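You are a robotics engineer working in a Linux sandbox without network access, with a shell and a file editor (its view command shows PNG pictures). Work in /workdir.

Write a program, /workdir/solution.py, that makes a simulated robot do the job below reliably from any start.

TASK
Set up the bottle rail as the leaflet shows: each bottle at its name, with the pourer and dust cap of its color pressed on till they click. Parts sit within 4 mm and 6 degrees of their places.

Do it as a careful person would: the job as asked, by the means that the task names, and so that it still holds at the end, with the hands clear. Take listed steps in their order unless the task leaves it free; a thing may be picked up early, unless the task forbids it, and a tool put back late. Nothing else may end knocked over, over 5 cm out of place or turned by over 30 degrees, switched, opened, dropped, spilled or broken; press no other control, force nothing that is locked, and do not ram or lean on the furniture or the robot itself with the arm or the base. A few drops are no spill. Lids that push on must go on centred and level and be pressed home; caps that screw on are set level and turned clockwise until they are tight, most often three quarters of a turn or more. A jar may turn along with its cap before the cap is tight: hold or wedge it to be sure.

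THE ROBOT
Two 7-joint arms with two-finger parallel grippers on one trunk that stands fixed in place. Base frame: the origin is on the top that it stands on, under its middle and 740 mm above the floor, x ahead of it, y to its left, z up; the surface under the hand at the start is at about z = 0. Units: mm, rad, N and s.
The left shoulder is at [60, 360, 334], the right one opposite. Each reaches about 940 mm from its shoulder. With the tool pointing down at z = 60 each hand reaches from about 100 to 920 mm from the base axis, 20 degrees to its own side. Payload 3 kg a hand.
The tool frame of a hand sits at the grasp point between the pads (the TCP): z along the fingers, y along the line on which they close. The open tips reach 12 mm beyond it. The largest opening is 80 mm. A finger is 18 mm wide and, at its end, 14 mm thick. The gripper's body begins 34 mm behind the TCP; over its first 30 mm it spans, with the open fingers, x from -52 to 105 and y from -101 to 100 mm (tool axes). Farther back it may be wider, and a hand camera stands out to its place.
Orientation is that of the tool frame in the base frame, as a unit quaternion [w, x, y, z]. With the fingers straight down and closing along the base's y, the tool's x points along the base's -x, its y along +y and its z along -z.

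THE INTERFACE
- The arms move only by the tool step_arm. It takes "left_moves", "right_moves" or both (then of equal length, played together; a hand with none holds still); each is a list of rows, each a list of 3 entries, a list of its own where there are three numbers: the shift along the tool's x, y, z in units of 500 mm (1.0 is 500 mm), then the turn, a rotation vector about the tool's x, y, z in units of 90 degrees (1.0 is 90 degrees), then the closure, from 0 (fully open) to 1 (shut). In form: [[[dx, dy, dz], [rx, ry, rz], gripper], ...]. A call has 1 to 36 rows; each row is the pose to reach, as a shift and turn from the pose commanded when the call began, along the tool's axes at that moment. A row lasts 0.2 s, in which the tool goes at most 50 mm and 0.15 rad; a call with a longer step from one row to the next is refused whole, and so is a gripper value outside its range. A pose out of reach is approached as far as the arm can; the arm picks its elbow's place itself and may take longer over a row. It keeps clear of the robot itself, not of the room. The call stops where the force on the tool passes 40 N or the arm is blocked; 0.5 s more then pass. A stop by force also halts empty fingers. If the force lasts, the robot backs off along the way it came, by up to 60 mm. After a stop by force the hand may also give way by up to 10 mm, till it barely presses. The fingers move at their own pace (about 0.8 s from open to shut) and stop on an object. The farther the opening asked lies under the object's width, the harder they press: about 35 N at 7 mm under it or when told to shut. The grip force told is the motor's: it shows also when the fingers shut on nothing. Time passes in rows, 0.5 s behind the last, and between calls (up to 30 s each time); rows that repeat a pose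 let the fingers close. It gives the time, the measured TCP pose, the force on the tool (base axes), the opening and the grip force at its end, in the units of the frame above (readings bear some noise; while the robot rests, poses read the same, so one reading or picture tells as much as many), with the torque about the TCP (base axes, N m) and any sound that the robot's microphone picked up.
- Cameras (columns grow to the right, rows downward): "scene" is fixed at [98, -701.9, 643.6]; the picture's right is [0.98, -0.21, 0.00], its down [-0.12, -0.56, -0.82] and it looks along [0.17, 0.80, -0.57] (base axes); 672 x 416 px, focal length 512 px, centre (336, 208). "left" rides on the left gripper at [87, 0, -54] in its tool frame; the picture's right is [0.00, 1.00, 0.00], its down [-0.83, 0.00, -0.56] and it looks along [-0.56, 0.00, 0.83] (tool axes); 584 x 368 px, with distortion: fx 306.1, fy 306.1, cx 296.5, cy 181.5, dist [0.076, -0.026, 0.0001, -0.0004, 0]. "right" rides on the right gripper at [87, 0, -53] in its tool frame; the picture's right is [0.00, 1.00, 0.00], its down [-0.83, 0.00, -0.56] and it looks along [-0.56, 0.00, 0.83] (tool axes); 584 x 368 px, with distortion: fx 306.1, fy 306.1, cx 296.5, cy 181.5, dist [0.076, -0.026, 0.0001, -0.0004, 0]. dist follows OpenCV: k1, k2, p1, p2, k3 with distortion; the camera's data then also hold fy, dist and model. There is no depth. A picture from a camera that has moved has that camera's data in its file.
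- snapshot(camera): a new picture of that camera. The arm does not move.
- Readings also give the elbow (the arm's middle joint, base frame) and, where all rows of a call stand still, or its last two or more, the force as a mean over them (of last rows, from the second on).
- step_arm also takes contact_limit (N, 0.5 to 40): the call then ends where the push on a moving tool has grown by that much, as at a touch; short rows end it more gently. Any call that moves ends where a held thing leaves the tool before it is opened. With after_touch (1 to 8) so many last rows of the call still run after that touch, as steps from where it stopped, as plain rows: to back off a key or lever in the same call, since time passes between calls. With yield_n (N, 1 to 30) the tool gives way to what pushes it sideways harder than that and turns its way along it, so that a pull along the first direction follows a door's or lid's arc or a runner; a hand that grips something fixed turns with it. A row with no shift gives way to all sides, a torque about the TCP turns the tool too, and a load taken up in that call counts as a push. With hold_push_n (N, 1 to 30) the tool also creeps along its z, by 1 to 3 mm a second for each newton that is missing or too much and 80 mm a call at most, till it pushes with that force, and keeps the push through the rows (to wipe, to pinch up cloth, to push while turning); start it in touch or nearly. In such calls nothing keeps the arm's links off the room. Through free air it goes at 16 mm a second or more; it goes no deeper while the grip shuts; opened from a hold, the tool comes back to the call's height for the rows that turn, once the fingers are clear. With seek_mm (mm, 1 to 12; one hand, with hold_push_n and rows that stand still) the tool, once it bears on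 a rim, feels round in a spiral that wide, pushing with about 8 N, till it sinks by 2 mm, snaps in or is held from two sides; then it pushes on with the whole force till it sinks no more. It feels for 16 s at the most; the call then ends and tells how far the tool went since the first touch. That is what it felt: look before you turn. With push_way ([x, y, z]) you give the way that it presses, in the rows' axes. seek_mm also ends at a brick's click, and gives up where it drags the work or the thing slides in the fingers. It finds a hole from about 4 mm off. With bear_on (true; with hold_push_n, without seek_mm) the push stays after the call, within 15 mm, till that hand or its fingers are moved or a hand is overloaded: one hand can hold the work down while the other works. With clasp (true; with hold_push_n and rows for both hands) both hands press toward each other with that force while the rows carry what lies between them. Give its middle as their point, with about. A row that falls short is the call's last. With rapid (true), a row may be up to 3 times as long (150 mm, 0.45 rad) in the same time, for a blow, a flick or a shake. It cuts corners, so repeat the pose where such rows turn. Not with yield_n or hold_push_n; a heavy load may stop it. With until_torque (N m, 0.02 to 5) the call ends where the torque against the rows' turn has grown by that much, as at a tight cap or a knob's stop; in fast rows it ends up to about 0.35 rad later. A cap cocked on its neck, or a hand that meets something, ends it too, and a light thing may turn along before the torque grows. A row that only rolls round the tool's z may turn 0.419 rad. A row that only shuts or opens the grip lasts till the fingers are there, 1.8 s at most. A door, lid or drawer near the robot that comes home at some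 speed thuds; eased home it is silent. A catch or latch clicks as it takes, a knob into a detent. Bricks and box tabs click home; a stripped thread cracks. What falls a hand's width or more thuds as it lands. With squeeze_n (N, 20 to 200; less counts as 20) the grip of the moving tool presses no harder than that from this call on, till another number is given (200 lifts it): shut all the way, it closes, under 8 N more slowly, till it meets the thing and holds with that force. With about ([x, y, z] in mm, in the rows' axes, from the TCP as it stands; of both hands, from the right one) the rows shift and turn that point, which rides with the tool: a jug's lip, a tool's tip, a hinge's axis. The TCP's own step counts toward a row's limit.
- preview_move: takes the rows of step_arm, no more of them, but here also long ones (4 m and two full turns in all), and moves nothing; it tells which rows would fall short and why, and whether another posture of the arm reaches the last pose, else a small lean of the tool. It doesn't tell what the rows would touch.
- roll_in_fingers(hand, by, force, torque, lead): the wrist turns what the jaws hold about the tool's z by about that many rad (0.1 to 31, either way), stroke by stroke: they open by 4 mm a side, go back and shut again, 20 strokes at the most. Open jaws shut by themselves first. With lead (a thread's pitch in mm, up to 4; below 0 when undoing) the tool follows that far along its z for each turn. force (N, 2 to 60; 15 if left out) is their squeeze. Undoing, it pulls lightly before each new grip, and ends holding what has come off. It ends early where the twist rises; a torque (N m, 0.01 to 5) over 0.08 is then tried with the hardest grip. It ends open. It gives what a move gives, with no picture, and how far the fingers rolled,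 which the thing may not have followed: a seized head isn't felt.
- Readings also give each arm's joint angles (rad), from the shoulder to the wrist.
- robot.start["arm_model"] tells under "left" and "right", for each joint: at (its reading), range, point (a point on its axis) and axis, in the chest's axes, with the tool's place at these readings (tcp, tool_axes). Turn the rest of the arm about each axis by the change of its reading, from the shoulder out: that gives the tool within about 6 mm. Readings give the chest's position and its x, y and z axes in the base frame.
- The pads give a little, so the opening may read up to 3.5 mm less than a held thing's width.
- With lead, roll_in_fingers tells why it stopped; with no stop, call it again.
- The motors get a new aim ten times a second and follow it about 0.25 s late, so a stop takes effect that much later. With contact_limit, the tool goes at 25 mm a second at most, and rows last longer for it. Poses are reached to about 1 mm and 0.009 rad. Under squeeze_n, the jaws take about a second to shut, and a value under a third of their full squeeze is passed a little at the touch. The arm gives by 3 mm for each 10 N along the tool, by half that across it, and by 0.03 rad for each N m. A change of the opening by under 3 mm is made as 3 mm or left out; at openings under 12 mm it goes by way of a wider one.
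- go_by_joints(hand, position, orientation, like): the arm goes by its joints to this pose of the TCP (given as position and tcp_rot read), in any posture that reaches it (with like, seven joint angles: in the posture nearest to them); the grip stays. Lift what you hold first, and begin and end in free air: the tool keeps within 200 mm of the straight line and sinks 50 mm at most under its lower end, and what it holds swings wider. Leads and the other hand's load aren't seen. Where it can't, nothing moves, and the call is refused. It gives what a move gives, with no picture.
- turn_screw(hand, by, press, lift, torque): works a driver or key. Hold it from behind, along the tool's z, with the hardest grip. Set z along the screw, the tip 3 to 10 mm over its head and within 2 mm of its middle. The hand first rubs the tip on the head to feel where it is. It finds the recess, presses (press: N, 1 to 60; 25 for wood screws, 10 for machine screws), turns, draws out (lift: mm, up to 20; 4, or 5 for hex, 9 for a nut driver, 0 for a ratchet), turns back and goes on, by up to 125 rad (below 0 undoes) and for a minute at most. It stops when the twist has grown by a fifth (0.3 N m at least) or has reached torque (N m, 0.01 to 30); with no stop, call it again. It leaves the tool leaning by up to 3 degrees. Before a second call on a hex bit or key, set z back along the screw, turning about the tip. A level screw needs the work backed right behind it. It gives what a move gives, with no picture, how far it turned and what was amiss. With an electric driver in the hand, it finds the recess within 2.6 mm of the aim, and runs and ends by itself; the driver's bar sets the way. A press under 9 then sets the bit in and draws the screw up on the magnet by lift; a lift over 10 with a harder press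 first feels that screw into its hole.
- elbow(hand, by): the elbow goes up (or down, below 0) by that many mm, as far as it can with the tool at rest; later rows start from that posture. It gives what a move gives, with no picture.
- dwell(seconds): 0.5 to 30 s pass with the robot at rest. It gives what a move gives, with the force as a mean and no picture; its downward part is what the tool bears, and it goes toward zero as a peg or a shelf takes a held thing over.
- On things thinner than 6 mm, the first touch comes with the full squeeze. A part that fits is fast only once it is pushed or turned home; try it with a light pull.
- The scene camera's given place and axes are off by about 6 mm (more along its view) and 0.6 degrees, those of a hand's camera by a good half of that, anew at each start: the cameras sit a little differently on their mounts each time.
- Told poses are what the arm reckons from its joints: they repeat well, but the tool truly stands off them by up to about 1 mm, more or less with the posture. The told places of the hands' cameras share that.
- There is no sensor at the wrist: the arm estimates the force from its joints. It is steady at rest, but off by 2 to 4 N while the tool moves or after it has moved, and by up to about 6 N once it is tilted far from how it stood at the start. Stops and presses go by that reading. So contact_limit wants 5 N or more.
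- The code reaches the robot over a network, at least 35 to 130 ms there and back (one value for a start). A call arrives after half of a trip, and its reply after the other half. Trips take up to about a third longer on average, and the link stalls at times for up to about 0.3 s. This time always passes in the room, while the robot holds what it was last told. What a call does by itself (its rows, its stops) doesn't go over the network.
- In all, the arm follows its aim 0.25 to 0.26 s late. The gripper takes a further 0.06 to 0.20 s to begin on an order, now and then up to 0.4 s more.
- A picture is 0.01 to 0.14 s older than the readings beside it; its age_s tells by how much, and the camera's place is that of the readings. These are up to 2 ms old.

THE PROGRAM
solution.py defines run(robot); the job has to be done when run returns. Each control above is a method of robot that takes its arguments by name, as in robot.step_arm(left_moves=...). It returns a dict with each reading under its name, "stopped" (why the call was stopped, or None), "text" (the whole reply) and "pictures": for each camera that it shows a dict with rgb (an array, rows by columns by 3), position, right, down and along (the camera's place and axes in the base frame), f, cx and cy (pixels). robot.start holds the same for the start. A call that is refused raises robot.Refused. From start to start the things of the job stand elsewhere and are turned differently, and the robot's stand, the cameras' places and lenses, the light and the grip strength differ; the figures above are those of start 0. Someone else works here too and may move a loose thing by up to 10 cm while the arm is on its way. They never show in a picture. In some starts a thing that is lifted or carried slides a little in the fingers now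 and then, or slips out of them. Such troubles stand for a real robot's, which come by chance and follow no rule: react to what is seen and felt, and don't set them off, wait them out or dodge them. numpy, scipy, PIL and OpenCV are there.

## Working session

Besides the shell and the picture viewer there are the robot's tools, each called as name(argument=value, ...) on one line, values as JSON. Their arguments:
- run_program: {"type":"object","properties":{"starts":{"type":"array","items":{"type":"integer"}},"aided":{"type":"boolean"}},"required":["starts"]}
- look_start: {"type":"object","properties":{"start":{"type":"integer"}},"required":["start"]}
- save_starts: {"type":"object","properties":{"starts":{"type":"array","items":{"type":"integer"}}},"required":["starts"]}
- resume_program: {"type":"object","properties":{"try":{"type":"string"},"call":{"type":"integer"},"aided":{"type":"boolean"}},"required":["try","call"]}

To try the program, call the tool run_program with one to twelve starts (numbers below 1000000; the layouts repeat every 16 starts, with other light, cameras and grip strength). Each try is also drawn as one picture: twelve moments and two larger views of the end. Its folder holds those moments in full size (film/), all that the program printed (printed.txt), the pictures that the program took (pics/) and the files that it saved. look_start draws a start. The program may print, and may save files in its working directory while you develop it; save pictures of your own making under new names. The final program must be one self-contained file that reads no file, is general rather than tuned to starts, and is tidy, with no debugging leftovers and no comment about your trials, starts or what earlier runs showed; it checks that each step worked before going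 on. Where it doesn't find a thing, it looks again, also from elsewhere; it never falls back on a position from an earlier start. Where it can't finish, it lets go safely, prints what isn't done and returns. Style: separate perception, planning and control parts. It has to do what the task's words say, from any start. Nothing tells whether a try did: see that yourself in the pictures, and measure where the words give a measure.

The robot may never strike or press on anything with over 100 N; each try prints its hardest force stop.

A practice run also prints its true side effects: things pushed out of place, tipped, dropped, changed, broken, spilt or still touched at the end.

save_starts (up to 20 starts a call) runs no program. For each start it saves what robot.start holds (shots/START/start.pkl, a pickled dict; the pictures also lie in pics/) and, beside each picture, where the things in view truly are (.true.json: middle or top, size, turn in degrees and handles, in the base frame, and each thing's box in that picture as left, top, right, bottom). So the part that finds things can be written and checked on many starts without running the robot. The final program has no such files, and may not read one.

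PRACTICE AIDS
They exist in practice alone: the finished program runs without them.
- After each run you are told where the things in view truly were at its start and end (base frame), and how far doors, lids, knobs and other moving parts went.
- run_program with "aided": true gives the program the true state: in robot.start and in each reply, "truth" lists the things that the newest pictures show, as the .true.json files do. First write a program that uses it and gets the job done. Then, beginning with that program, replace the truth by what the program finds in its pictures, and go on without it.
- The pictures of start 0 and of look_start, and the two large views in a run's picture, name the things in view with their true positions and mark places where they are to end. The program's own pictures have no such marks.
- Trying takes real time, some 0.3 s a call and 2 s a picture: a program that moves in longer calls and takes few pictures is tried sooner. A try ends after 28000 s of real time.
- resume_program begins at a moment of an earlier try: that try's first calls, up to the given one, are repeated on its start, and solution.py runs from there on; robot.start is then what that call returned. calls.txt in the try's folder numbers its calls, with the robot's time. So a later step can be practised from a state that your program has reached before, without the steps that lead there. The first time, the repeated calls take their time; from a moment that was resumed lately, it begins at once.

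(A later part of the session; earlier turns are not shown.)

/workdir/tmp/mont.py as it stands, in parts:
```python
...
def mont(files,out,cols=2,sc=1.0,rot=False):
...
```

run_program(starts=[38,39,40,41,42,43,44], aided=true)

```text
start 38: the program ran to its end; ended at 37 s after 32 calls; force stops 0; side effects: none; picture: runs/010_start38/film.png
truly, at the start (base frame, mm): bottle rail middle [256.0, 135.0, 25.0], turned -28.0 degrees; small light rum bottle middle [202.0, 533.0, 78.0], turned -82.0 degrees; small gold rum bottle middle [376.0, 350.0, 78.0], turned -30.0 degrees; small dark rum bottle middle [218.0, 363.0, 78.0], turned -67.0 degrees; small lime juice bottle middle [456.0, 553.0, 78.0], turned 45.0 degrees; blue pourer middle [416.0, -163.0, 42.0], turned -89.0 degrees; blue dust cap middle [188.0, -267.0, 8.0], turned -15.0 degrees; yellow pourer middle [413.0, -63.0, 42.0], turned -89.0 degrees; yellow dust cap middle [296.0, -5.0, 8.0], turned -76.0 degrees; red pourer middle [595.0, -160.0, 19.0], turned 47.0 degrees; red dust cap middle [295.0, -66.0, 8.0], turned -11.0 degrees; green pourer middle [414.0, -113.0, 42.0], turned -89.0 degrees; green dust cap middle [268.0, -181.0, 8.0], turned 144.0 degrees; leaflet middle [600.0, 137.0, 133.0], turned -80.0 degrees; drying block middle [415.0, -138.0, 14.0], turned -89.0 degrees
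truly, at the end (base frame, mm): bottle rail middle [256.0, 135.0, 25.0], turned -28.0 degrees; small light rum bottle middle [202.0, 533.0, 78.0], turned -82.0 degrees; small gold rum bottle middle [376.0, 350.0, 78.0], turned -30.0 degrees; small dark rum bottle middle [218.0, 363.0, 78.0], turned -67.0 degrees; small lime juice bottle middle [456.0, 553.0, 78.0], turned 45.0 degrees; blue pourer middle [416.0, -163.0, 42.0], turned -89.0 degrees; blue dust cap middle [188.0, -267.0, 8.0], turned -15.0 degrees; yellow pourer middle [413.0, -63.0, 42.0], turned -89.0 degrees; yellow dust cap middle [296.0, -5.0, 8.0], turned -76.0 degrees; red pourer middle [595.0, -160.0, 19.0], turned 47.0 degrees; red dust cap middle [295.0, -66.0, 8.0], turned -11.0 degrees; green pourer middle [414.0, -113.0, 42.0], turned -89.0 degrees; green dust cap middle [268.0, -181.0, 8.0], turned 144.0 degrees; leaflet middle [600.0, 137.0, 133.0], turned -80.0 degrees

start 39: the program ran to its end; ended at 37 s after 32 calls; force stops 0; side effects: none; picture: runs/010_start39/film.png
truly, at the start (base frame, mm): bottle rail middle [280.0, 112.0, 25.0], turned 0.0 degrees; small light rum bottle middle [357.0, 304.0, 78.0], turned -89.0 degrees; small gold rum bottle middle [564.0, 287.0, 78.0], turned -40.0 degrees; small dark rum bottle middle [195.0, 232.0, 78.0], turned -146.0 degrees; small lime juice bottle middle [319.0, 448.0, 78.0], turned -90.0 degrees; blue pourer middle [385.0, -225.0, 42.0], turned -90.0 degrees; blue dust cap middle [308.0, -213.0, 8.0], turned 20.0 degrees; yellow pourer middle [407.0, -11.0, 19.0], turned 6.0 degrees; yellow dust cap middle [197.0, -117.0, 8.0], turned -10.0 degrees; red pourer middle [234.0, -346.0, 19.0], turned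 -176.0 degrees; red dust cap middle [254.0, -7.0, 8.0], turned 53.0 degrees; green pourer middle [385.0, -175.0, 42.0], turned -90.0 degrees; green dust cap middle [116.0, -178.0, 8.0], turned -92.0 degrees; leaflet middle [578.0, -18.0, 133.0], turned -83.0 degrees; drying block middle [385.0, -200.0, 14.0], turned -90.0 degrees
truly, at the end (base frame, mm): bottle rail middle [280.0, 112.0, 25.0], turned 0.0 degrees; small light rum bottle middle [357.0, 304.0, 78.0], turned -89.0 degrees; small gold rum bottle middle [564.0, 287.0, 78.0], turned -40.0 degrees; small dark rum bottle middle [195.0, 232.0, 78.0], turned -146.0 degrees; small lime juice bottle middle [319.0, 448.0, 78.0], turned -90.0 degrees; blue pourer middle [385.0, -225.0, 42.0], turned -90.0 degrees; blue dust cap middle [308.0, -213.0, 8.0], turned 20.0 degrees; yellow pourer middle [407.0, -11.0, 19.0], turned 6.0 degrees; yellow dust cap middle [197.0, -117.0, 8.0], turned -10.0 degrees; red pourer middle [234.0, -346.0, 19.0], turned -176.0 degrees; red dust cap middle [254.0, -7.0, 8.0], turned 53.0 degrees; green pourer middle [385.0, -175.0, 42.0], turned -90.0 degrees; green dust cap middle [116.0, -178.0, 8.0], turned -92.0 degrees

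start 40: the program ran to its end; ended at 36 s after 32 calls; force stops 0; side effects: none; picture: runs/010_start40/film.png
truly, at the start (base frame, mm): bottle rail middle [276.0, 18.0, 25.0], turned -90.0 degrees; small light rum bottle middle [361.0, 373.0, 78.0], turned 17.0 degrees; small gold rum bottle middle [468.0, 155.0, 78.0], turned 23.0 degrees; small dark rum bottle middle [173.0, 220.0, 78.0], turned 162.0 degrees; small lime juice bottle middle [577.0, 352.0, 78.0], turned -85.0 degrees; blue pourer middle [473.0, -228.0, 14.0], turned 30.0 degrees; blue dust cap middle [318.0, -338.0, 8.0], turned 174.0 degrees; yellow pourer middle [385.0, -156.0, 42.0], turned -70.0 degrees; red pourer middle [487.0, -284.0, 14.0], turned -9.0 degrees; red dust cap middle [395.0, -82.0, 8.0], turned -146.0 degrees; green pourer middle [402.0, -203.0, 42.0], turned -70.0 degrees; green dust cap middle [210.0, -314.0, 8.0], turned -165.0 degrees; leaflet middle [647.0, 45.0, 133.0], turned -94.0 degrees; drying block middle [410.0, -226.0, 14.0], turned -70.0 degrees
truly, at the end (base frame, mm): bottle rail middle [276.0, 18.0, 25.0], turned -90.0 degrees; small light rum bottle middle [361.0, 373.0, 78.0], turned 17.0 degrees; small gold rum bottle middle [468.0, 155.0, 78.0], turned 23.0 degrees; small dark rum bottle middle [173.0, 220.0, 78.0], turned 162.0 degrees; small lime juice bottle middle [577.0, 352.0, 78.0], turned -85.0 degrees; blue pourer middle [473.0, -228.0, 14.0], turned 30.0 degrees; blue dust cap middle [318.0, -338.0, 8.0], turned 174.0 degrees; yellow pourer middle [385.0, -156.0, 42.0], turned -70.0 degrees; red pourer middle [487.0, -284.0, 14.0], turned -9.0 degrees; red dust cap middle [395.0, -82.0, 8.0], turned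 -146.0 degrees; green pourer middle [402.0, -203.0, 42.0], turned -70.0 degrees; green dust cap middle [210.0, -314.0, 8.0], turned -165.0 degrees

start 41: the program ran to its end; ended at 37 s after 32 calls; force stops 0; side effects: none; picture: runs/010_start41/film.png
truly, at the start (base frame, mm): bottle rail middle [297.0, 150.0, 25.0], turned 0.0 degrees; small light rum bottle middle [248.0, 439.0, 78.0], turned -10.0 degrees; small gold rum bottle middle [438.0, 310.0, 78.0], turned -13.0 degrees; small dark rum bottle middle [246.0, 333.0, 78.0], turned -52.0 degrees; small lime juice bottle middle [517.0, 482.0, 78.0], turned -100.0 degrees; blue pourer middle [427.0, -201.0, 42.0], turned -89.0 degrees; blue dust cap middle [88.0, -224.0, 8.0], turned -86.0 degrees; yellow pourer middle [425.0, -101.0, 42.0], turned -89.0 degrees; yellow dust cap middle [338.0, -101.0, 8.0], turned 104.0 degrees; red pourer middle [428.0, -251.0, 42.0], turned -89.0 degrees; red dust cap middle [273.0, -65.0, 8.0], turned 140.0 degrees; green pourer middle [426.0, -151.0, 42.0], turned -89.0 degrees; green dust cap middle [303.0, -224.0, 8.0], turned 104.0 degrees; leaflet middle [611.0, 127.0, 133.0], turned -98.0 degrees; drying block middle [426.0, -176.0, 14.0], turned -89.0 degrees
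truly, at the end (base frame, mm): bottle rail middle [297.0, 150.0, 25.0], turned 0.0 degrees; small light rum bottle middle [248.0, 439.0, 78.0], turned -10.0 degrees; small gold rum bottle middle [438.0, 310.0, 78.0], turned -13.0 degrees; small dark rum bottle middle [246.0, 333.0, 78.0], turned -52.0 degrees; small lime juice bottle middle [517.0, 482.0, 78.0], turned -100.0 degrees; blue pourer middle [427.0, -201.0, 42.0], turned -89.0 degrees; blue dust cap middle [88.0, -224.0, 8.0], turned -86.0 degrees; yellow pourer middle [425.0, -101.0, 42.0], turned -89.0 degrees; yellow dust cap middle [338.0, -101.0, 8.0], turned 104.0 degrees; red pourer middle [428.0, -251.0, 42.0], turned -89.0 degrees; red dust cap middle [273.0, -65.0, 8.0], turned 140.0 degrees; green pourer middle [426.0, -151.0, 42.0], turned -89.0 degrees; green dust cap middle [303.0, -224.0, 8.0], turned 104.0 degrees; leaflet middle [611.0, 127.0, 133.0], turned -98.0 degrees

start 42: the program ran to its end; ended at 35 s after 32 calls; force stops 0; side effects: none; picture: runs/010_start42/film.png
truly, at the start (base frame, mm): bottle rail middle [309.0, 84.0, 25.0], turned 171.0 degrees; small light rum bottle middle [209.0, 387.0, 78.0], turned -45.0 degrees; small gold rum bottle middle [334.0, 245.0, 78.0], turned 25.0 degrees; small dark rum bottle middle [404.0, 386.0, 78.0], turned 102.0 degrees; small lime juice bottle middle [433.0, 489.0, 78.0], turned 33.0 degrees; blue pourer middle [390.0, -190.0, 42.0], turned -76.0 degrees; blue dust cap middle [105.0, -176.0, 8.0], turned 11.0 degrees; yellow pourer middle [366.0, -93.0, 42.0], turned -76.0 degrees; yellow dust cap middle [191.0, -197.0, 8.0], turned 79.0 degrees; red pourer middle [304.0, -325.0, 19.0],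 turned -120.0 degrees; red dust cap middle [200.0, -86.0, 8.0], turned 15.0 degrees; green pourer middle [378.0, -142.0, 42.0], turned -76.0 degrees; green dust cap middle [245.0, -132.0, 8.0], turned 136.0 degrees; leaflet middle [624.0, 79.0, 133.0], turned -82.0 degrees; drying block middle [384.0, -166.0, 14.0], turned -76.0 degrees
truly, at the end (base frame, mm): bottle rail middle [309.0, 84.0, 25.0], turned 171.0 degrees; small gold rum bottle middle [334.0, 245.0, 78.0], turned 25.0 degrees; small dark rum bottle middle [404.0, 386.0, 78.0], turned 102.0 degrees; small lime juice bottle middle [433.0, 489.0, 78.0], turned 33.0 degrees; blue pourer middle [390.0, -190.0, 42.0], turned -76.0 degrees; blue dust cap middle [105.0, -176.0, 8.0], turned 11.0 degrees; yellow dust cap middle [191.0, -197.0, 8.0], turned 79.0 degrees; red pourer middle [304.0, -325.0, 19.0], turned -120.0 degrees; red dust cap middle [200.0, -86.0, 8.0], turned 15.0 degrees; green dust cap middle [245.0, -132.0, 8.0], turned 136.0 degrees; leaflet middle [624.0, 79.0, 133.0], turned -82.0 degrees

start 43: the program ran to its end; ended at 38 s after 32 calls; force stops 0; side effects: none; picture: runs/010_start43/film.png
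truly, at the start (base frame, mm): bottle rail middle [263.0, 128.0, 25.0], turned 135.0 degrees; small light rum bottle middle [179.0, 441.0, 78.0], turned 123.0 degrees; small gold rum bottle middle [467.0, 440.0, 78.0], turned -160.0 degrees; small dark rum bottle middle [427.0, 355.0, 78.0], turned 8.0 degrees; small lime juice bottle middle [337.0, 455.0, 78.0], turned -78.0 degrees; blue pourer middle [397.0, -246.0, 42.0], turned -89.0 degrees; blue dust cap middle [304.0, -318.0, 8.0], turned -74.0 degrees; yellow pourer middle [385.0, -79.0, 19.0], turned -43.0 degrees; yellow dust cap middle [89.0, -90.0, 8.0], turned -58.0 degrees; red pourer middle [398.0, -296.0, 42.0], turned -89.0 degrees; red dust cap middle [201.0, -68.0, 8.0], turned 42.0 degrees; green pourer middle [397.0, -196.0, 42.0], turned -89.0 degrees; green dust cap middle [259.0, -204.0, 8.0], turned -172.0 degrees; leaflet middle [594.0, 79.0, 133.0], turned -107.0 degrees; drying block middle [397.0, -221.0, 14.0], turned -89.0 degrees
truly, at the end (base frame, mm): bottle rail middle [263.0, 128.0, 25.0], turned 135.0 degrees; small light rum bottle middle [179.0, 441.0, 78.0], turned 123.0 degrees; small gold rum bottle middle [467.0, 440.0, 78.0], turned -160.0 degrees; small dark rum bottle middle [427.0, 355.0, 78.0], turned 8.0 degrees; small lime juice bottle middle [337.0, 455.0, 78.0], turned -78.0 degrees; blue pourer middle [397.0, -246.0, 42.0], turned -89.0 degrees; blue dust cap middle [304.0, -318.0, 8.0], turned -74.0 degrees; yellow pourer middle [385.0, -79.0, 19.0], turned -43.0 degrees; yellow dust cap middle [89.0, -90.0, 8.0], turned -58.0 degrees; red pourer middle [398.0, -296.0, 42.0], turned -89.0 degrees; red dust cap middle [201.0, -68.0, 8.0], turned 42.0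 degrees; green pourer middle [397.0, -196.0, 42.0], turned -89.0 degrees; green dust cap middle [259.0, -204.0, 8.0], turned -172.0 degrees

start 44: the program ran to its end; ended at 33 s after 28 calls; force stops 0; side effects: none; picture: runs/010_start44/film.png
truly, at the start (base frame, mm): bottle rail middle [352.0, 129.0, 25.0], turned 144.0 degrees; small light rum bottle middle [200.0, 433.0, 78.0], turned -117.0 degrees; small gold rum bottle middle [615.0, 342.0, 78.0], turned 64.0 degrees; small dark rum bottle middle [370.0, 389.0, 78.0], turned -154.0 degrees; small lime juice bottle middle [526.0, 429.0, 78.0], turned -1.0 degrees; blue pourer middle [362.0, -218.0, 42.0], turned -103.0 degrees; blue dust cap middle [146.0, -238.0, 8.0], turned 37.0 degrees; yellow pourer middle [384.0, -121.0, 42.0], turned -103.0 degrees; yellow dust cap middle [154.0, -116.0, 8.0], turned 53.0 degrees; red pourer middle [460.0, -320.0, 19.0], turned -136.0 degrees; red dust cap middle [268.0, -98.0, 8.0], turned -175.0 degrees; green pourer middle [373.0, -169.0, 42.0], turned -103.0 degrees; green dust cap middle [280.0, -261.0, 8.0], turned 37.0 degrees; leaflet middle [641.0, 26.0, 133.0], turned -83.0 degrees; drying block middle [367.0, -194.0, 14.0], turned -103.0 degrees
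truly, at the end (base frame, mm): bottle rail middle [352.0, 129.0, 25.0], turned 144.0 degrees; small light rum bottle middle [200.0, 433.0, 78.0], turned -117.0 degrees; small gold rum bottle middle [615.0, 342.0, 78.0], turned 64.0 degrees; small dark rum bottle middle [370.0, 389.0, 78.0], turned -154.0 degrees; small lime juice bottle middle [526.0, 429.0, 78.0], turned -1.0 degrees; blue pourer middle [362.0, -218.0, 42.0], turned -103.0 degrees; blue dust cap middle [146.0, -238.0, 8.0], turned 37.0 degrees; yellow pourer middle [384.0, -121.0, 42.0], turned -103.0 degrees; yellow dust cap middle [154.0, -116.0, 8.0], turned 53.0 degrees; red pourer middle [460.0, -320.0, 19.0], turned -136.0 degrees; red dust cap middle [268.0, -98.0, 8.0], turned -175.0 degrees; green pourer middle [373.0, -169.0, 42.0], turned -103.0 degrees; green dust cap middle [280.0, -261.0, 8.0], turned 37.0 degrees
```

run_program(starts=[45,46,47,48,49,50,51], aided=true)

```text
start 45: the program ran to its end; ended at 40 s after 32 calls; force stops 0; side effects: none; picture: runs/011_start45/film.png
truly, at the start (base frame, mm): bottle rail middle [293.0, 103.0, 25.0], turned -96.0 degrees; small light rum bottle middle [264.0, 510.0, 78.0], turned 149.0 degrees; small gold rum bottle middle [403.0, 300.0, 78.0], turned -170.0 degrees; small dark rum bottle middle [149.0, 203.0, 78.0], turned 110.0 degrees; small lime juice bottle middle [463.0, 393.0, 78.0], turned -66.0 degrees; blue pourer middle [264.0, -173.0, 19.0], turned -124.0 degrees; blue dust cap middle [187.0, -304.0, 8.0], turned -25.0 degrees; yellow pourer middle [388.0, -113.0, 42.0], turned -88.0 degrees; yellow dust cap middle [200.0, -162.0, 8.0], turned 78.0 degrees; red pourer middle [480.0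, -293.0, 19.0], turned 119.0 degrees; red dust cap middle [316.0, -94.0, 8.0], turned 114.0 degrees; green pourer middle [390.0, -163.0, 42.0], turned -88.0 degrees; green dust cap middle [247.0, -272.0, 8.0], turned 42.0 degrees; leaflet middle [581.0, -17.0, 133.0], turned -93.0 degrees; drying block middle [391.0, -188.0, 14.0], turned -88.0 degrees
truly, at the end (base frame, mm): bottle rail middle [293.0, 103.0, 25.0], turned -96.0 degrees; small light rum bottle middle [264.0, 510.0, 78.0], turned 149.0 degrees; small gold rum bottle middle [403.0, 300.0, 78.0], turned -170.0 degrees; small dark rum bottle middle [149.0, 203.0, 78.0], turned 110.0 degrees; small lime juice bottle middle [463.0, 393.0, 78.0], turned -66.0 degrees; blue pourer middle [264.0, -173.0, 19.0], turned -124.0 degrees; yellow pourer middle [388.0, -113.0, 42.0], turned -88.0 degrees; yellow dust cap middle [200.0, -162.0, 8.0], turned 78.0 degrees; red pourer middle [480.0, -293.0, 19.0], turned 119.0 degrees; red dust cap middle [316.0, -94.0, 8.0], turned 114.0 degrees; green pourer middle [390.0, -163.0, 42.0], turned -88.0 degrees; green dust cap middle [247.0, -272.0, 8.0], turned 42.0 degrees

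start 46: the program ran to its end; ended at 24 s after 20 calls; force stops 0; side effects: none; picture: runs/011_start46/film.png
truly, at the start (base frame, mm): bottle rail middle [336.0, 262.0, 25.0], turned -136.0 degrees; small gold rum bottle middle [483.0, 454.0, 78.0], turned -74.0 degrees; small dark rum bottle middle [283.0, 507.0, 78.0], turned -119.0 degrees; small lime juice bottle middle [488.0, 601.0, 78.0], turned -13.0 degrees; blue pourer middle [436.0, -98.0, 42.0], turned -90.0 degrees; blue dust cap middle [168.0, -202.0, 8.0], turned -161.0 degrees; yellow pourer middle [436.0, 2.0, 42.0], turned -90.0 degrees; yellow dust cap middle [210.0, 72.0, 8.0], turned 145.0 degrees; red pourer middle [499.0, -246.0, 19.0], turned -12.0 degrees; red dust cap middle [186.0, -13.0, 8.0], turned -65.0 degrees; green pourer middle [436.0, -48.0, 42.0], turned -90.0 degrees; green dust cap middle [252.0, -71.0, 8.0], turned -109.0 degrees; leaflet middle [629.0, 71.0, 133.0], turned -82.0 degrees; drying block middle [436.0, -73.0, 14.0], turned -90.0 degrees
truly, at the end (base frame, mm): bottle rail middle [336.0, 262.0, 25.0], turned -136.0 degrees; small light rum bottle middle [137.0, 464.0, 78.0], turned 35.0 degrees; small gold rum bottle middle [483.0, 454.0, 78.0], turned -74.0 degrees; small dark rum bottle middle [283.0, 507.0, 78.0], turned -119.0 degrees; small lime juice bottle middle [488.0, 601.0, 78.0], turned -13.0 degrees; blue pourer middle [436.0, -98.0, 42.0], turned -90.0 degrees; blue dust cap middle [168.0, -202.0, 8.0], turned -161.0 degrees; yellow pourer middle [436.0, 2.0, 42.0], turned -90.0 degrees; yellow dust cap middle [210.0, 72.0, 8.0], turned 145.0 degrees; red pourer middle [499.0, -246.0, 19.0], turned -12.0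 degrees; red dust cap middle [186.0, -13.0, 8.0], turned -65.0 degrees; green pourer middle [436.0, -48.0, 42.0], turned -90.0 degrees; green dust cap middle [252.0, -71.0, 8.0], turned -109.0 degrees; leaflet middle [629.0, 71.0, 133.0], turned -82.0 degrees; drying block middle [436.0, -73.0, 14.0], turned -90.0 degrees

start 47: the program ran to its end; ended at 30 s after 28 calls; force stops 0; side effects: none; picture: runs/011_start47/film.png
truly, at the start (base frame, mm): bottle rail middle [272.0, 166.0, 25.0], turned -21.0 degrees; small light rum bottle middle [348.0, 552.0, 78.0], turned -19.0 degrees; small gold rum bottle middle [437.0, 409.0, 78.0], turned -170.0 degrees; small dark rum bottle middle [306.0, 329.0, 78.0], turned -122.0 degrees; small lime juice bottle middle [431.0, 502.0, 78.0], turned -18.0 degrees; blue pourer middle [494.0, -150.0, 19.0], turned 97.0 degrees; blue dust cap middle [170.0, -158.0, 8.0], turned 102.0 degrees; yellow pourer middle [352.0, 22.0, 42.0], turned -81.0 degrees; yellow dust cap middle [176.0, 4.0, 8.0], turned 5.0 degrees; red pourer middle [404.0, -269.0, 19.0], turned -15.0 degrees; red dust cap middle [265.0, -10.0, 8.0], turned 92.0 degrees; green pourer middle [360.0, -27.0, 42.0], turned -81.0 degrees; green dust cap middle [300.0, -242.0, 8.0], turned 85.0 degrees; leaflet middle [590.0, 167.0, 133.0], turned -90.0 degrees; drying block middle [364.0, -52.0, 14.0], turned -81.0 degrees
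truly, at the end (base frame, mm): bottle rail middle [272.0, 166.0, 25.0], turned -21.0 degrees; small light rum bottle middle [348.0, 552.0, 78.0], turned -19.0 degrees; small gold rum bottle middle [437.0, 409.0, 78.0], turned -170.0 degrees; small dark rum bottle middle [306.0, 329.0, 78.0], turned -122.0 degrees; small lime juice bottle middle [431.0, 502.0, 78.0], turned -18.0 degrees; blue pourer middle [494.0, -150.0, 19.0], turned 97.0 degrees; yellow pourer middle [352.0, 22.0, 42.0], turned -81.0 degrees; red pourer middle [404.0, -269.0, 19.0], turned -15.0 degrees

start 48: the program ran to its end; ended at 36 s after 32 calls; force stops 0; side effects: none; picture: runs/011_start48/film.png
truly, at the start (base frame, mm): bottle rail middle [338.0, 52.0, 25.0], turned 9.0 degrees; small light rum bottle middle [262.0, 373.0, 78.0], turned -64.0 degrees; small gold rum bottle middle [437.0, 215.0, 78.0], turned 160.0 degrees; small dark rum bottle middle [307.0, 266.0, 78.0], turned 65.0 degrees; small lime juice bottle middle [394.0, 327.0, 78.0], turned 7.0 degrees; blue pourer middle [355.0, -269.0, 42.0], turned -92.0 degrees; blue dust cap middle [173.0, -189.0, 8.0], turned 90.0 degrees; yellow pourer middle [389.0, -124.0, 19.0], turned 55.0 degrees; yellow dust cap middle [184.0, -77.0, 8.0], turned -135.0 degrees; red pourer middle [423.0, -279.0, 19.0], turned 128.0 degrees; red dust cap middle [278.0, -72.0, 8.0], turned 14.0 degrees; green pourer middle [356.0, -219.0, 42.0], turned -92.0 degrees; green dust cap middle [279.0, -166.0, 8.0], turned 125.0 degrees; leaflet middle [650.0, 43.0, 133.0], turned -85.0 degrees; drying block middle [356.0, -244.0, 14.0], turned -92.0 degrees
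truly, at the end (base frame, mm): bottle rail middle [338.0, 52.0, 25.0], turned 9.0 degrees; small light rum bottle middle [262.0, 373.0, 78.0], turned -64.0 degrees; small gold rum bottle middle [437.0, 215.0, 78.0], turned 160.0 degrees; small dark rum bottle middle [307.0, 266.0, 78.0], turned 65.0 degrees; small lime juice bottle middle [394.0, 327.0, 78.0], turned 7.0 degrees; blue pourer middle [355.0, -269.0, 42.0], turned -92.0 degrees; blue dust cap middle [173.0, -189.0, 8.0], turned 90.0 degrees; yellow pourer middle [389.0, -124.0, 19.0], turned 55.0 degrees; yellow dust cap middle [184.0, -77.0, 8.0], turned -135.0 degrees; red pourer middle [423.0, -279.0, 19.0], turned 128.0 degrees; red dust cap middle [278.0, -72.0, 8.0], turned 14.0 degrees; green pourer middle [356.0, -219.0, 42.0], turned -92.0 degrees; green dust cap middle [279.0, -166.0, 8.0], turned 125.0 degrees; leaflet middle [650.0, 43.0, 133.0], turned -85.0 degrees

start 49: the program ran to its end; ended at 31 s after 28 calls; force stops 0; side effects: none; picture: runs/011_start49/film.png
truly, at the start (base frame, mm): bottle rail middle [274.0, 55.0, 25.0], turned 164.0 degrees; small light rum bottle middle [287.0, 403.0, 78.0], turned 100.0 degrees; small gold rum bottle middle [495.0, 236.0, 78.0], turned -108.0 degrees; small dark rum bottle middle [333.0, 251.0, 78.0], turned -84.0 degrees; small lime juice bottle middle [417.0, 358.0, 78.0], turned -13.0 degrees; blue pourer middle [432.0, -265.0, 19.0], turned 65.0 degrees; blue dust cap middle [211.0, -247.0, 8.0], turned 104.0 degrees; yellow pourer middle [472.0, -58.0, 19.0], turned 2.0 degrees; yellow dust cap middle [214.0, -117.0, 8.0], turned -39.0 degrees; red pourer middle [487.0, -293.0, 19.0], turned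 132.0 degrees; red dust cap middle [335.0, -98.0, 8.0], turned -161.0 degrees; green pourer middle [494.0, -157.0, 19.0], turned -20.0 degrees; green dust cap middle [311.0, -258.0, 16.0], turned -95.0 degrees; leaflet middle [656.0, 40.0, 133.0], turned -92.0 degrees; drying block middle [385.0, -250.0, 14.0], turned -90.0 degrees
truly, at the end (base frame, mm): bottle rail middle [274.0, 55.0, 25.0], turned 164.0 degrees; small light rum bottle middle [287.0, 403.0, 78.0], turned 100.0 degrees; small gold rum bottle middle [495.0, 236.0, 78.0], turned -108.0 degrees; small dark rum bottle middle [333.0, 251.0, 78.0], turned -84.0 degrees; small lime juice bottle middle [417.0, 358.0, 78.0], turned -13.0 degrees; blue pourer middle [432.0, -265.0, 19.0], turned 65.0 degrees; blue dust cap middle [211.0, -247.0, 8.0], turned 104.0 degrees; yellow pourer middle [472.0, -58.0, 19.0], turned 2.0 degrees; yellow dust cap middle [214.0, -117.0, 8.0], turned -39.0 degrees; red pourer middle [487.0, -293.0, 19.0], turned 132.0 degrees; red dust cap middle [335.0, -98.0, 8.0], turned -161.0 degrees; green pourer middle [494.0, -157.0, 19.0], turned -20.0 degrees; green dust cap middle [311.0, -258.0, 16.0], turned -95.0 degrees

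start 50: the program ran to its end; ended at 27 s after 24 calls; force stops 0; side effects: none; picture: runs/011_start50/film.png
truly, at the start (base frame, mm): bottle rail middle [317.0, 149.0, 25.0], turned 7.0 degrees; small light rum bottle middle [343.0, 276.0, 78.0], turned -118.0 degrees; small gold rum bottle middle [346.0, 362.0, 78.0], turned -77.0 degrees; small dark rum bottle middle [158.0, 256.0, 78.0], turned -9.0 degrees; small lime juice bottle middle [484.0, 396.0, 78.0], turned 121.0 degrees; blue pourer middle [463.0, -172.0, 42.0], turned -76.0 degrees; blue dust cap middle [104.0, -226.0, 8.0], turned -83.0 degrees; yellow pourer middle [248.0, -54.0, 19.0], turned 83.0 degrees; yellow dust cap middle [115.0, -104.0, 8.0], turned 17.0 degrees; red pourer middle [523.0, -304.0, 19.0], turned -53.0 degrees; red dust cap middle [215.0, -145.0, 8.0], turned 138.0 degrees; green pourer middle [451.0, -123.0, 42.0], turned -76.0 degrees; green dust cap middle [220.0, -198.0, 8.0], turned 101.0 degrees; leaflet middle [661.0, 38.0, 133.0], turned -91.0 degrees; drying block middle [457.0, -148.0, 14.0], turned -76.0 degrees
truly, at the end (base frame, mm): bottle rail middle [317.0, 149.0, 25.0], turned 7.0 degrees; small light rum bottle middle [343.0, 276.0, 78.0], turned -118.0 degrees; small gold rum bottle middle [346.0, 362.0, 78.0], turned -77.0 degrees; small dark rum bottle middle [158.0, 256.0, 78.0], turned -9.0 degrees; small lime juice bottle middle [484.0, 396.0, 78.0], turned 121.0 degrees; blue pourer middle [463.0, -172.0, 42.0], turned -76.0 degrees; blue dust cap middle [104.0, -226.0, 8.0], turned -83.0 degrees; yellow pourer middle [248.0, -54.0, 19.0], turned 83.0 degrees; yellow dust cap middle [115.0, -104.0, 8.0],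 turned 17.0 degrees; red pourer middle [523.0, -304.0, 19.0], turned -53.0 degrees; red dust cap middle [215.0, -145.0, 8.0], turned 138.0 degrees; green pourer middle [451.0, -123.0, 42.0], turned -76.0 degrees; green dust cap middle [220.0, -198.0, 8.0], turned 101.0 degrees

start 51: the program ran to its end; ended at 27 s after 24 calls; force stops 0; side effects: none; picture: runs/011_start51/film.png
truly, at the start (base frame, mm): bottle rail middle [334.0, 199.0, 25.0], turned -51.0 degrees; small light rum bottle middle [210.0, 485.0, 78.0], turned 52.0 degrees; small gold rum bottle middle [314.0, 492.0, 78.0], turned 158.0 degrees; small dark rum bottle middle [266.0, 395.0, 78.0], turned 155.0 degrees; small lime juice bottle middle [431.0, 504.0, 78.0], turned 161.0 degrees; blue pourer middle [418.0, -95.0, 42.0], turned -84.0 degrees; blue dust cap middle [303.0, -273.0, 8.0], turned 57.0 degrees; yellow pourer middle [408.0, 4.0, 42.0], turned -84.0 degrees; yellow dust cap middle [204.0, -143.0, 8.0], turned 144.0 degrees; red pourer middle [505.0, -119.0, 19.0], turned 68.0 degrees; red dust cap middle [332.0, -53.0, 8.0], turned -140.0 degrees; green pourer middle [413.0, -45.0, 42.0], turned -84.0 degrees; green dust cap middle [267.0, -74.0, 8.0], turned -157.0 degrees; leaflet middle [612.0, 176.0, 133.0], turned -99.0 degrees; drying block middle [416.0, -70.0, 14.0], turned -84.0 degrees
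truly, at the end (base frame, mm): bottle rail middle [334.0, 199.0, 25.0], turned -51.0 degrees; small light rum bottle middle [210.0, 485.0, 78.0], turned 52.0 degrees; small gold rum bottle middle [314.0, 492.0, 78.0], turned 158.0 degrees; small dark rum bottle middle [266.0, 395.0, 78.0], turned 155.0 degrees; small lime juice bottle middle [431.0, 504.0, 78.0], turned 161.0 degrees; blue pourer middle [418.0, -95.0, 42.0], turned -84.0 degrees; blue dust cap middle [303.0, -273.0, 8.0], turned 57.0 degrees; yellow pourer middle [408.0, 4.0, 42.0], turned -84.0 degrees; yellow dust cap middle [204.0, -143.0, 8.0], turned 144.0 degrees; red pourer middle [505.0, -119.0, 19.0], turned 68.0 degrees; red dust cap middle [332.0, -53.0, 8.0], turned -140.0 degrees; green pourer middle [413.0, -45.0, 42.0], turned -84.0 degrees; green dust cap middle [267.0, -74.0, 8.0], turned -157.0 degrees
```

```bash
cd /workdir && cat > tmp/data.py <<'E'
import pickle,glob,numpy as np
RUNS=sorted(glob.glob('/workdir/runs/009_*')+glob.glob('/workdir/runs/010_*')+glob.glob('/workdir/runs/011_*'))
def load(d):
    L=pickle.load(open(d+'/log.pkl','rb')); T={}
    for tag,c,o in L:
        for t in o.get('truth',[]): T[t['name']]=t
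    return L,T
E
python3 - <<'E'
import sys; sys.path.insert(0,'tmp')
from data import *; from mont import mont
import cv2
ims=[];ims2=[]
for d in RUNS:
    L,T=load(d)
    s=[o['pictures'][c]['rgb'][...,::-1].copy() for t,c,o in L if t in('survey','') and c]
    ims.append(s[1]); ims2.append(s[4])
mont(ims,'tmp/m.png',4,.8); mont(ims2,'tmp/m2.png',4,.8)
E
```

```text
(no output)
```

View /workdir/tmp/m.png

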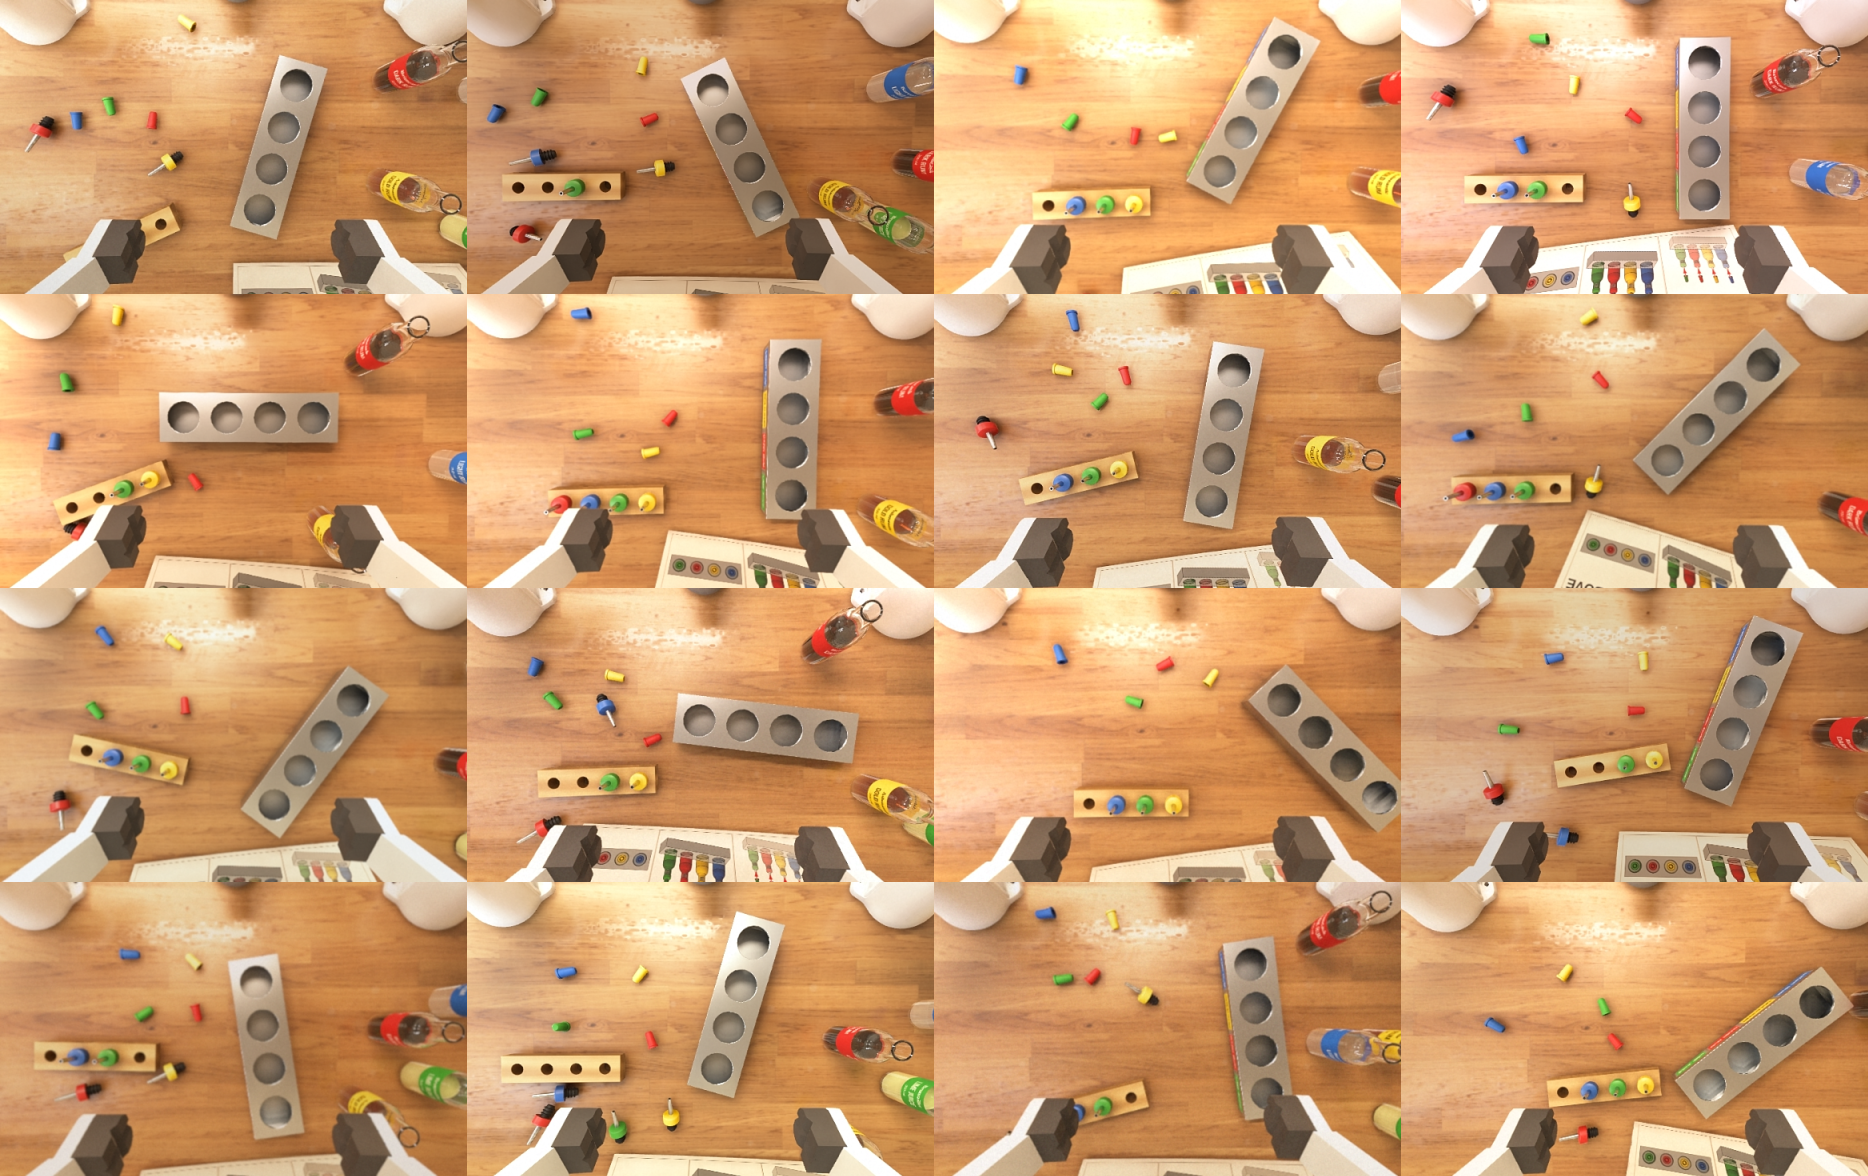

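View /workdir/tmp/m2.png

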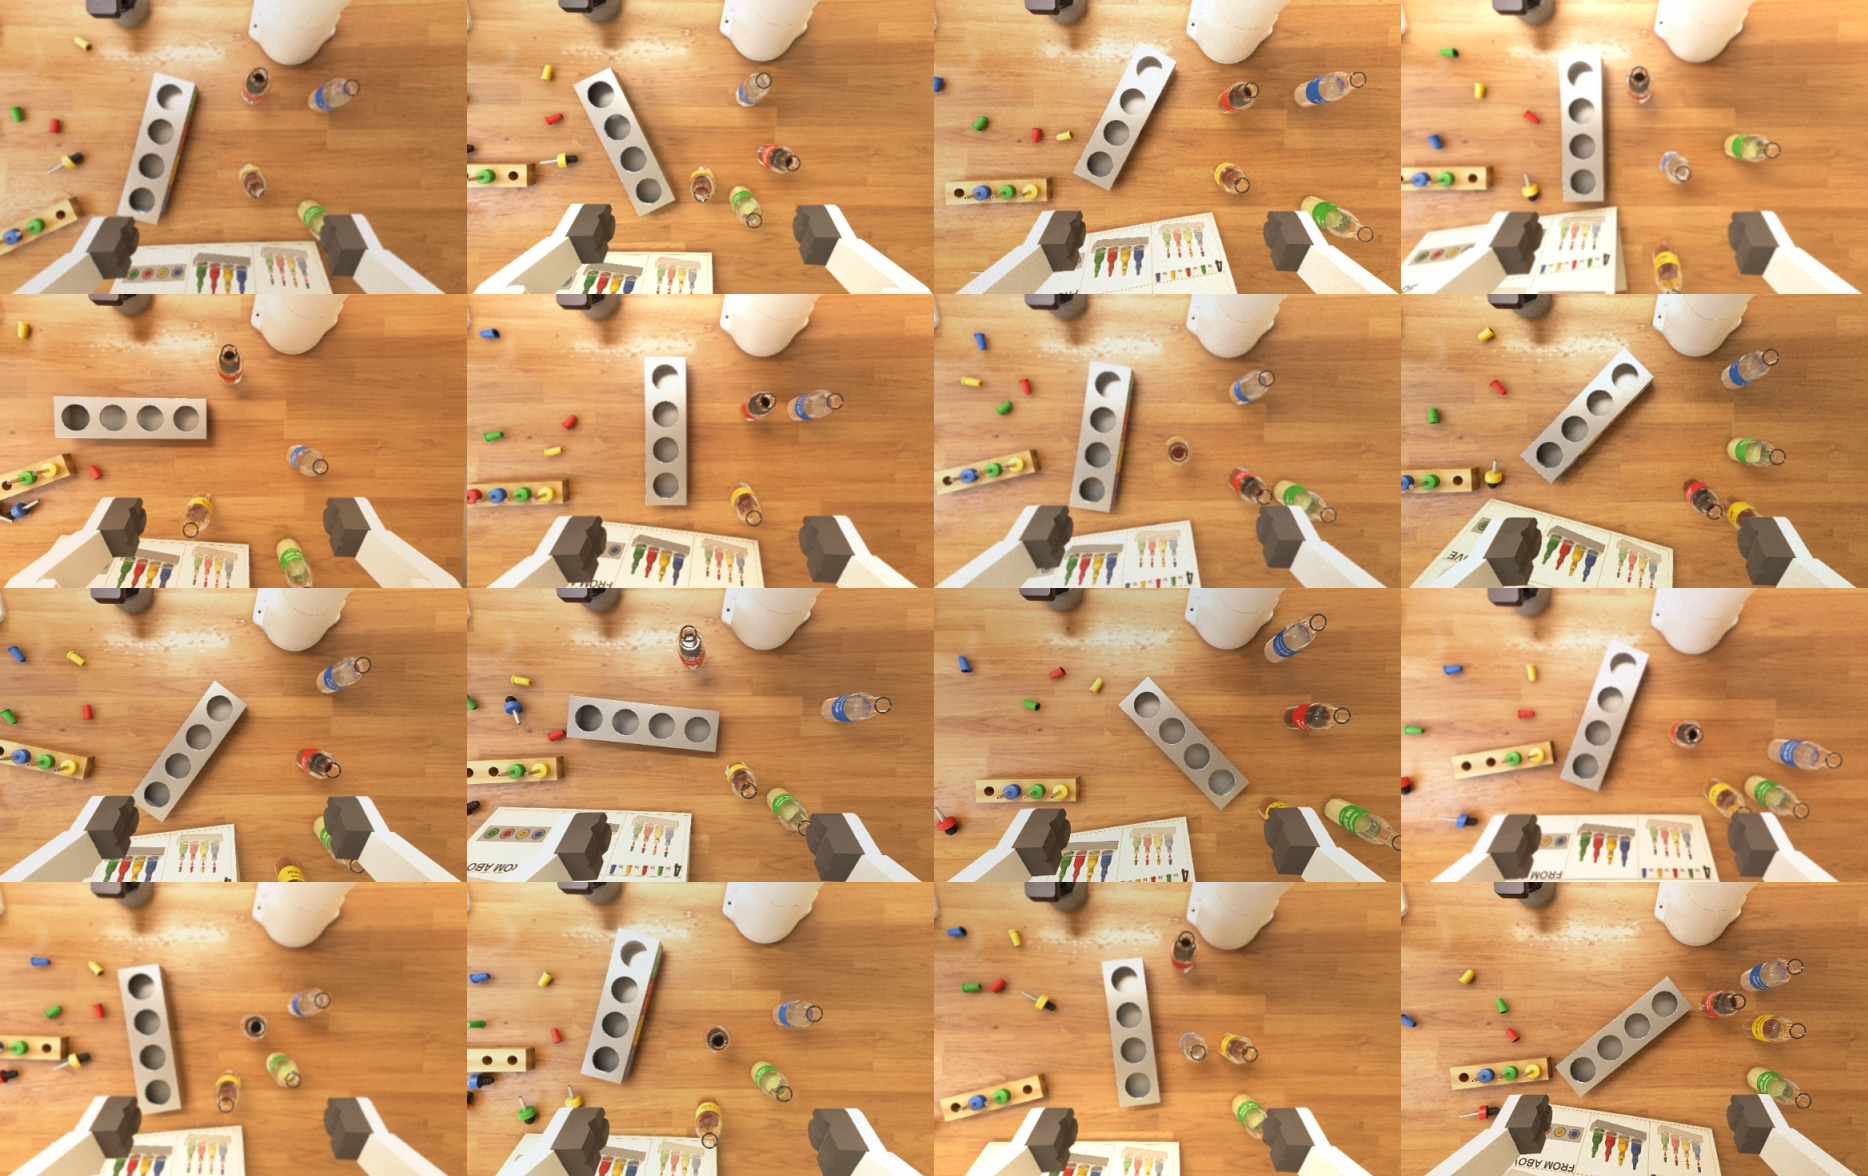

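```bash
cd /workdir && python3 - <<'E'
import sys; sys.path.insert(0,'tmp')
from data import *; from mont import mont
import cv2
ims=[]
for d in (RUNS[0],RUNS[2],RUNS[13]):
    L,T=load(d)
    im=L[0][2]['pictures']['right']['rgb'][...,::-1].copy()
    ims.append(im[248:368,60:210]); ims.append(im[248:368,390:540])
mont([ims[i] for i in (0,2,4,1,3,5)],'tmp/m.png',3,4)
E
```

```text
(no output)
```

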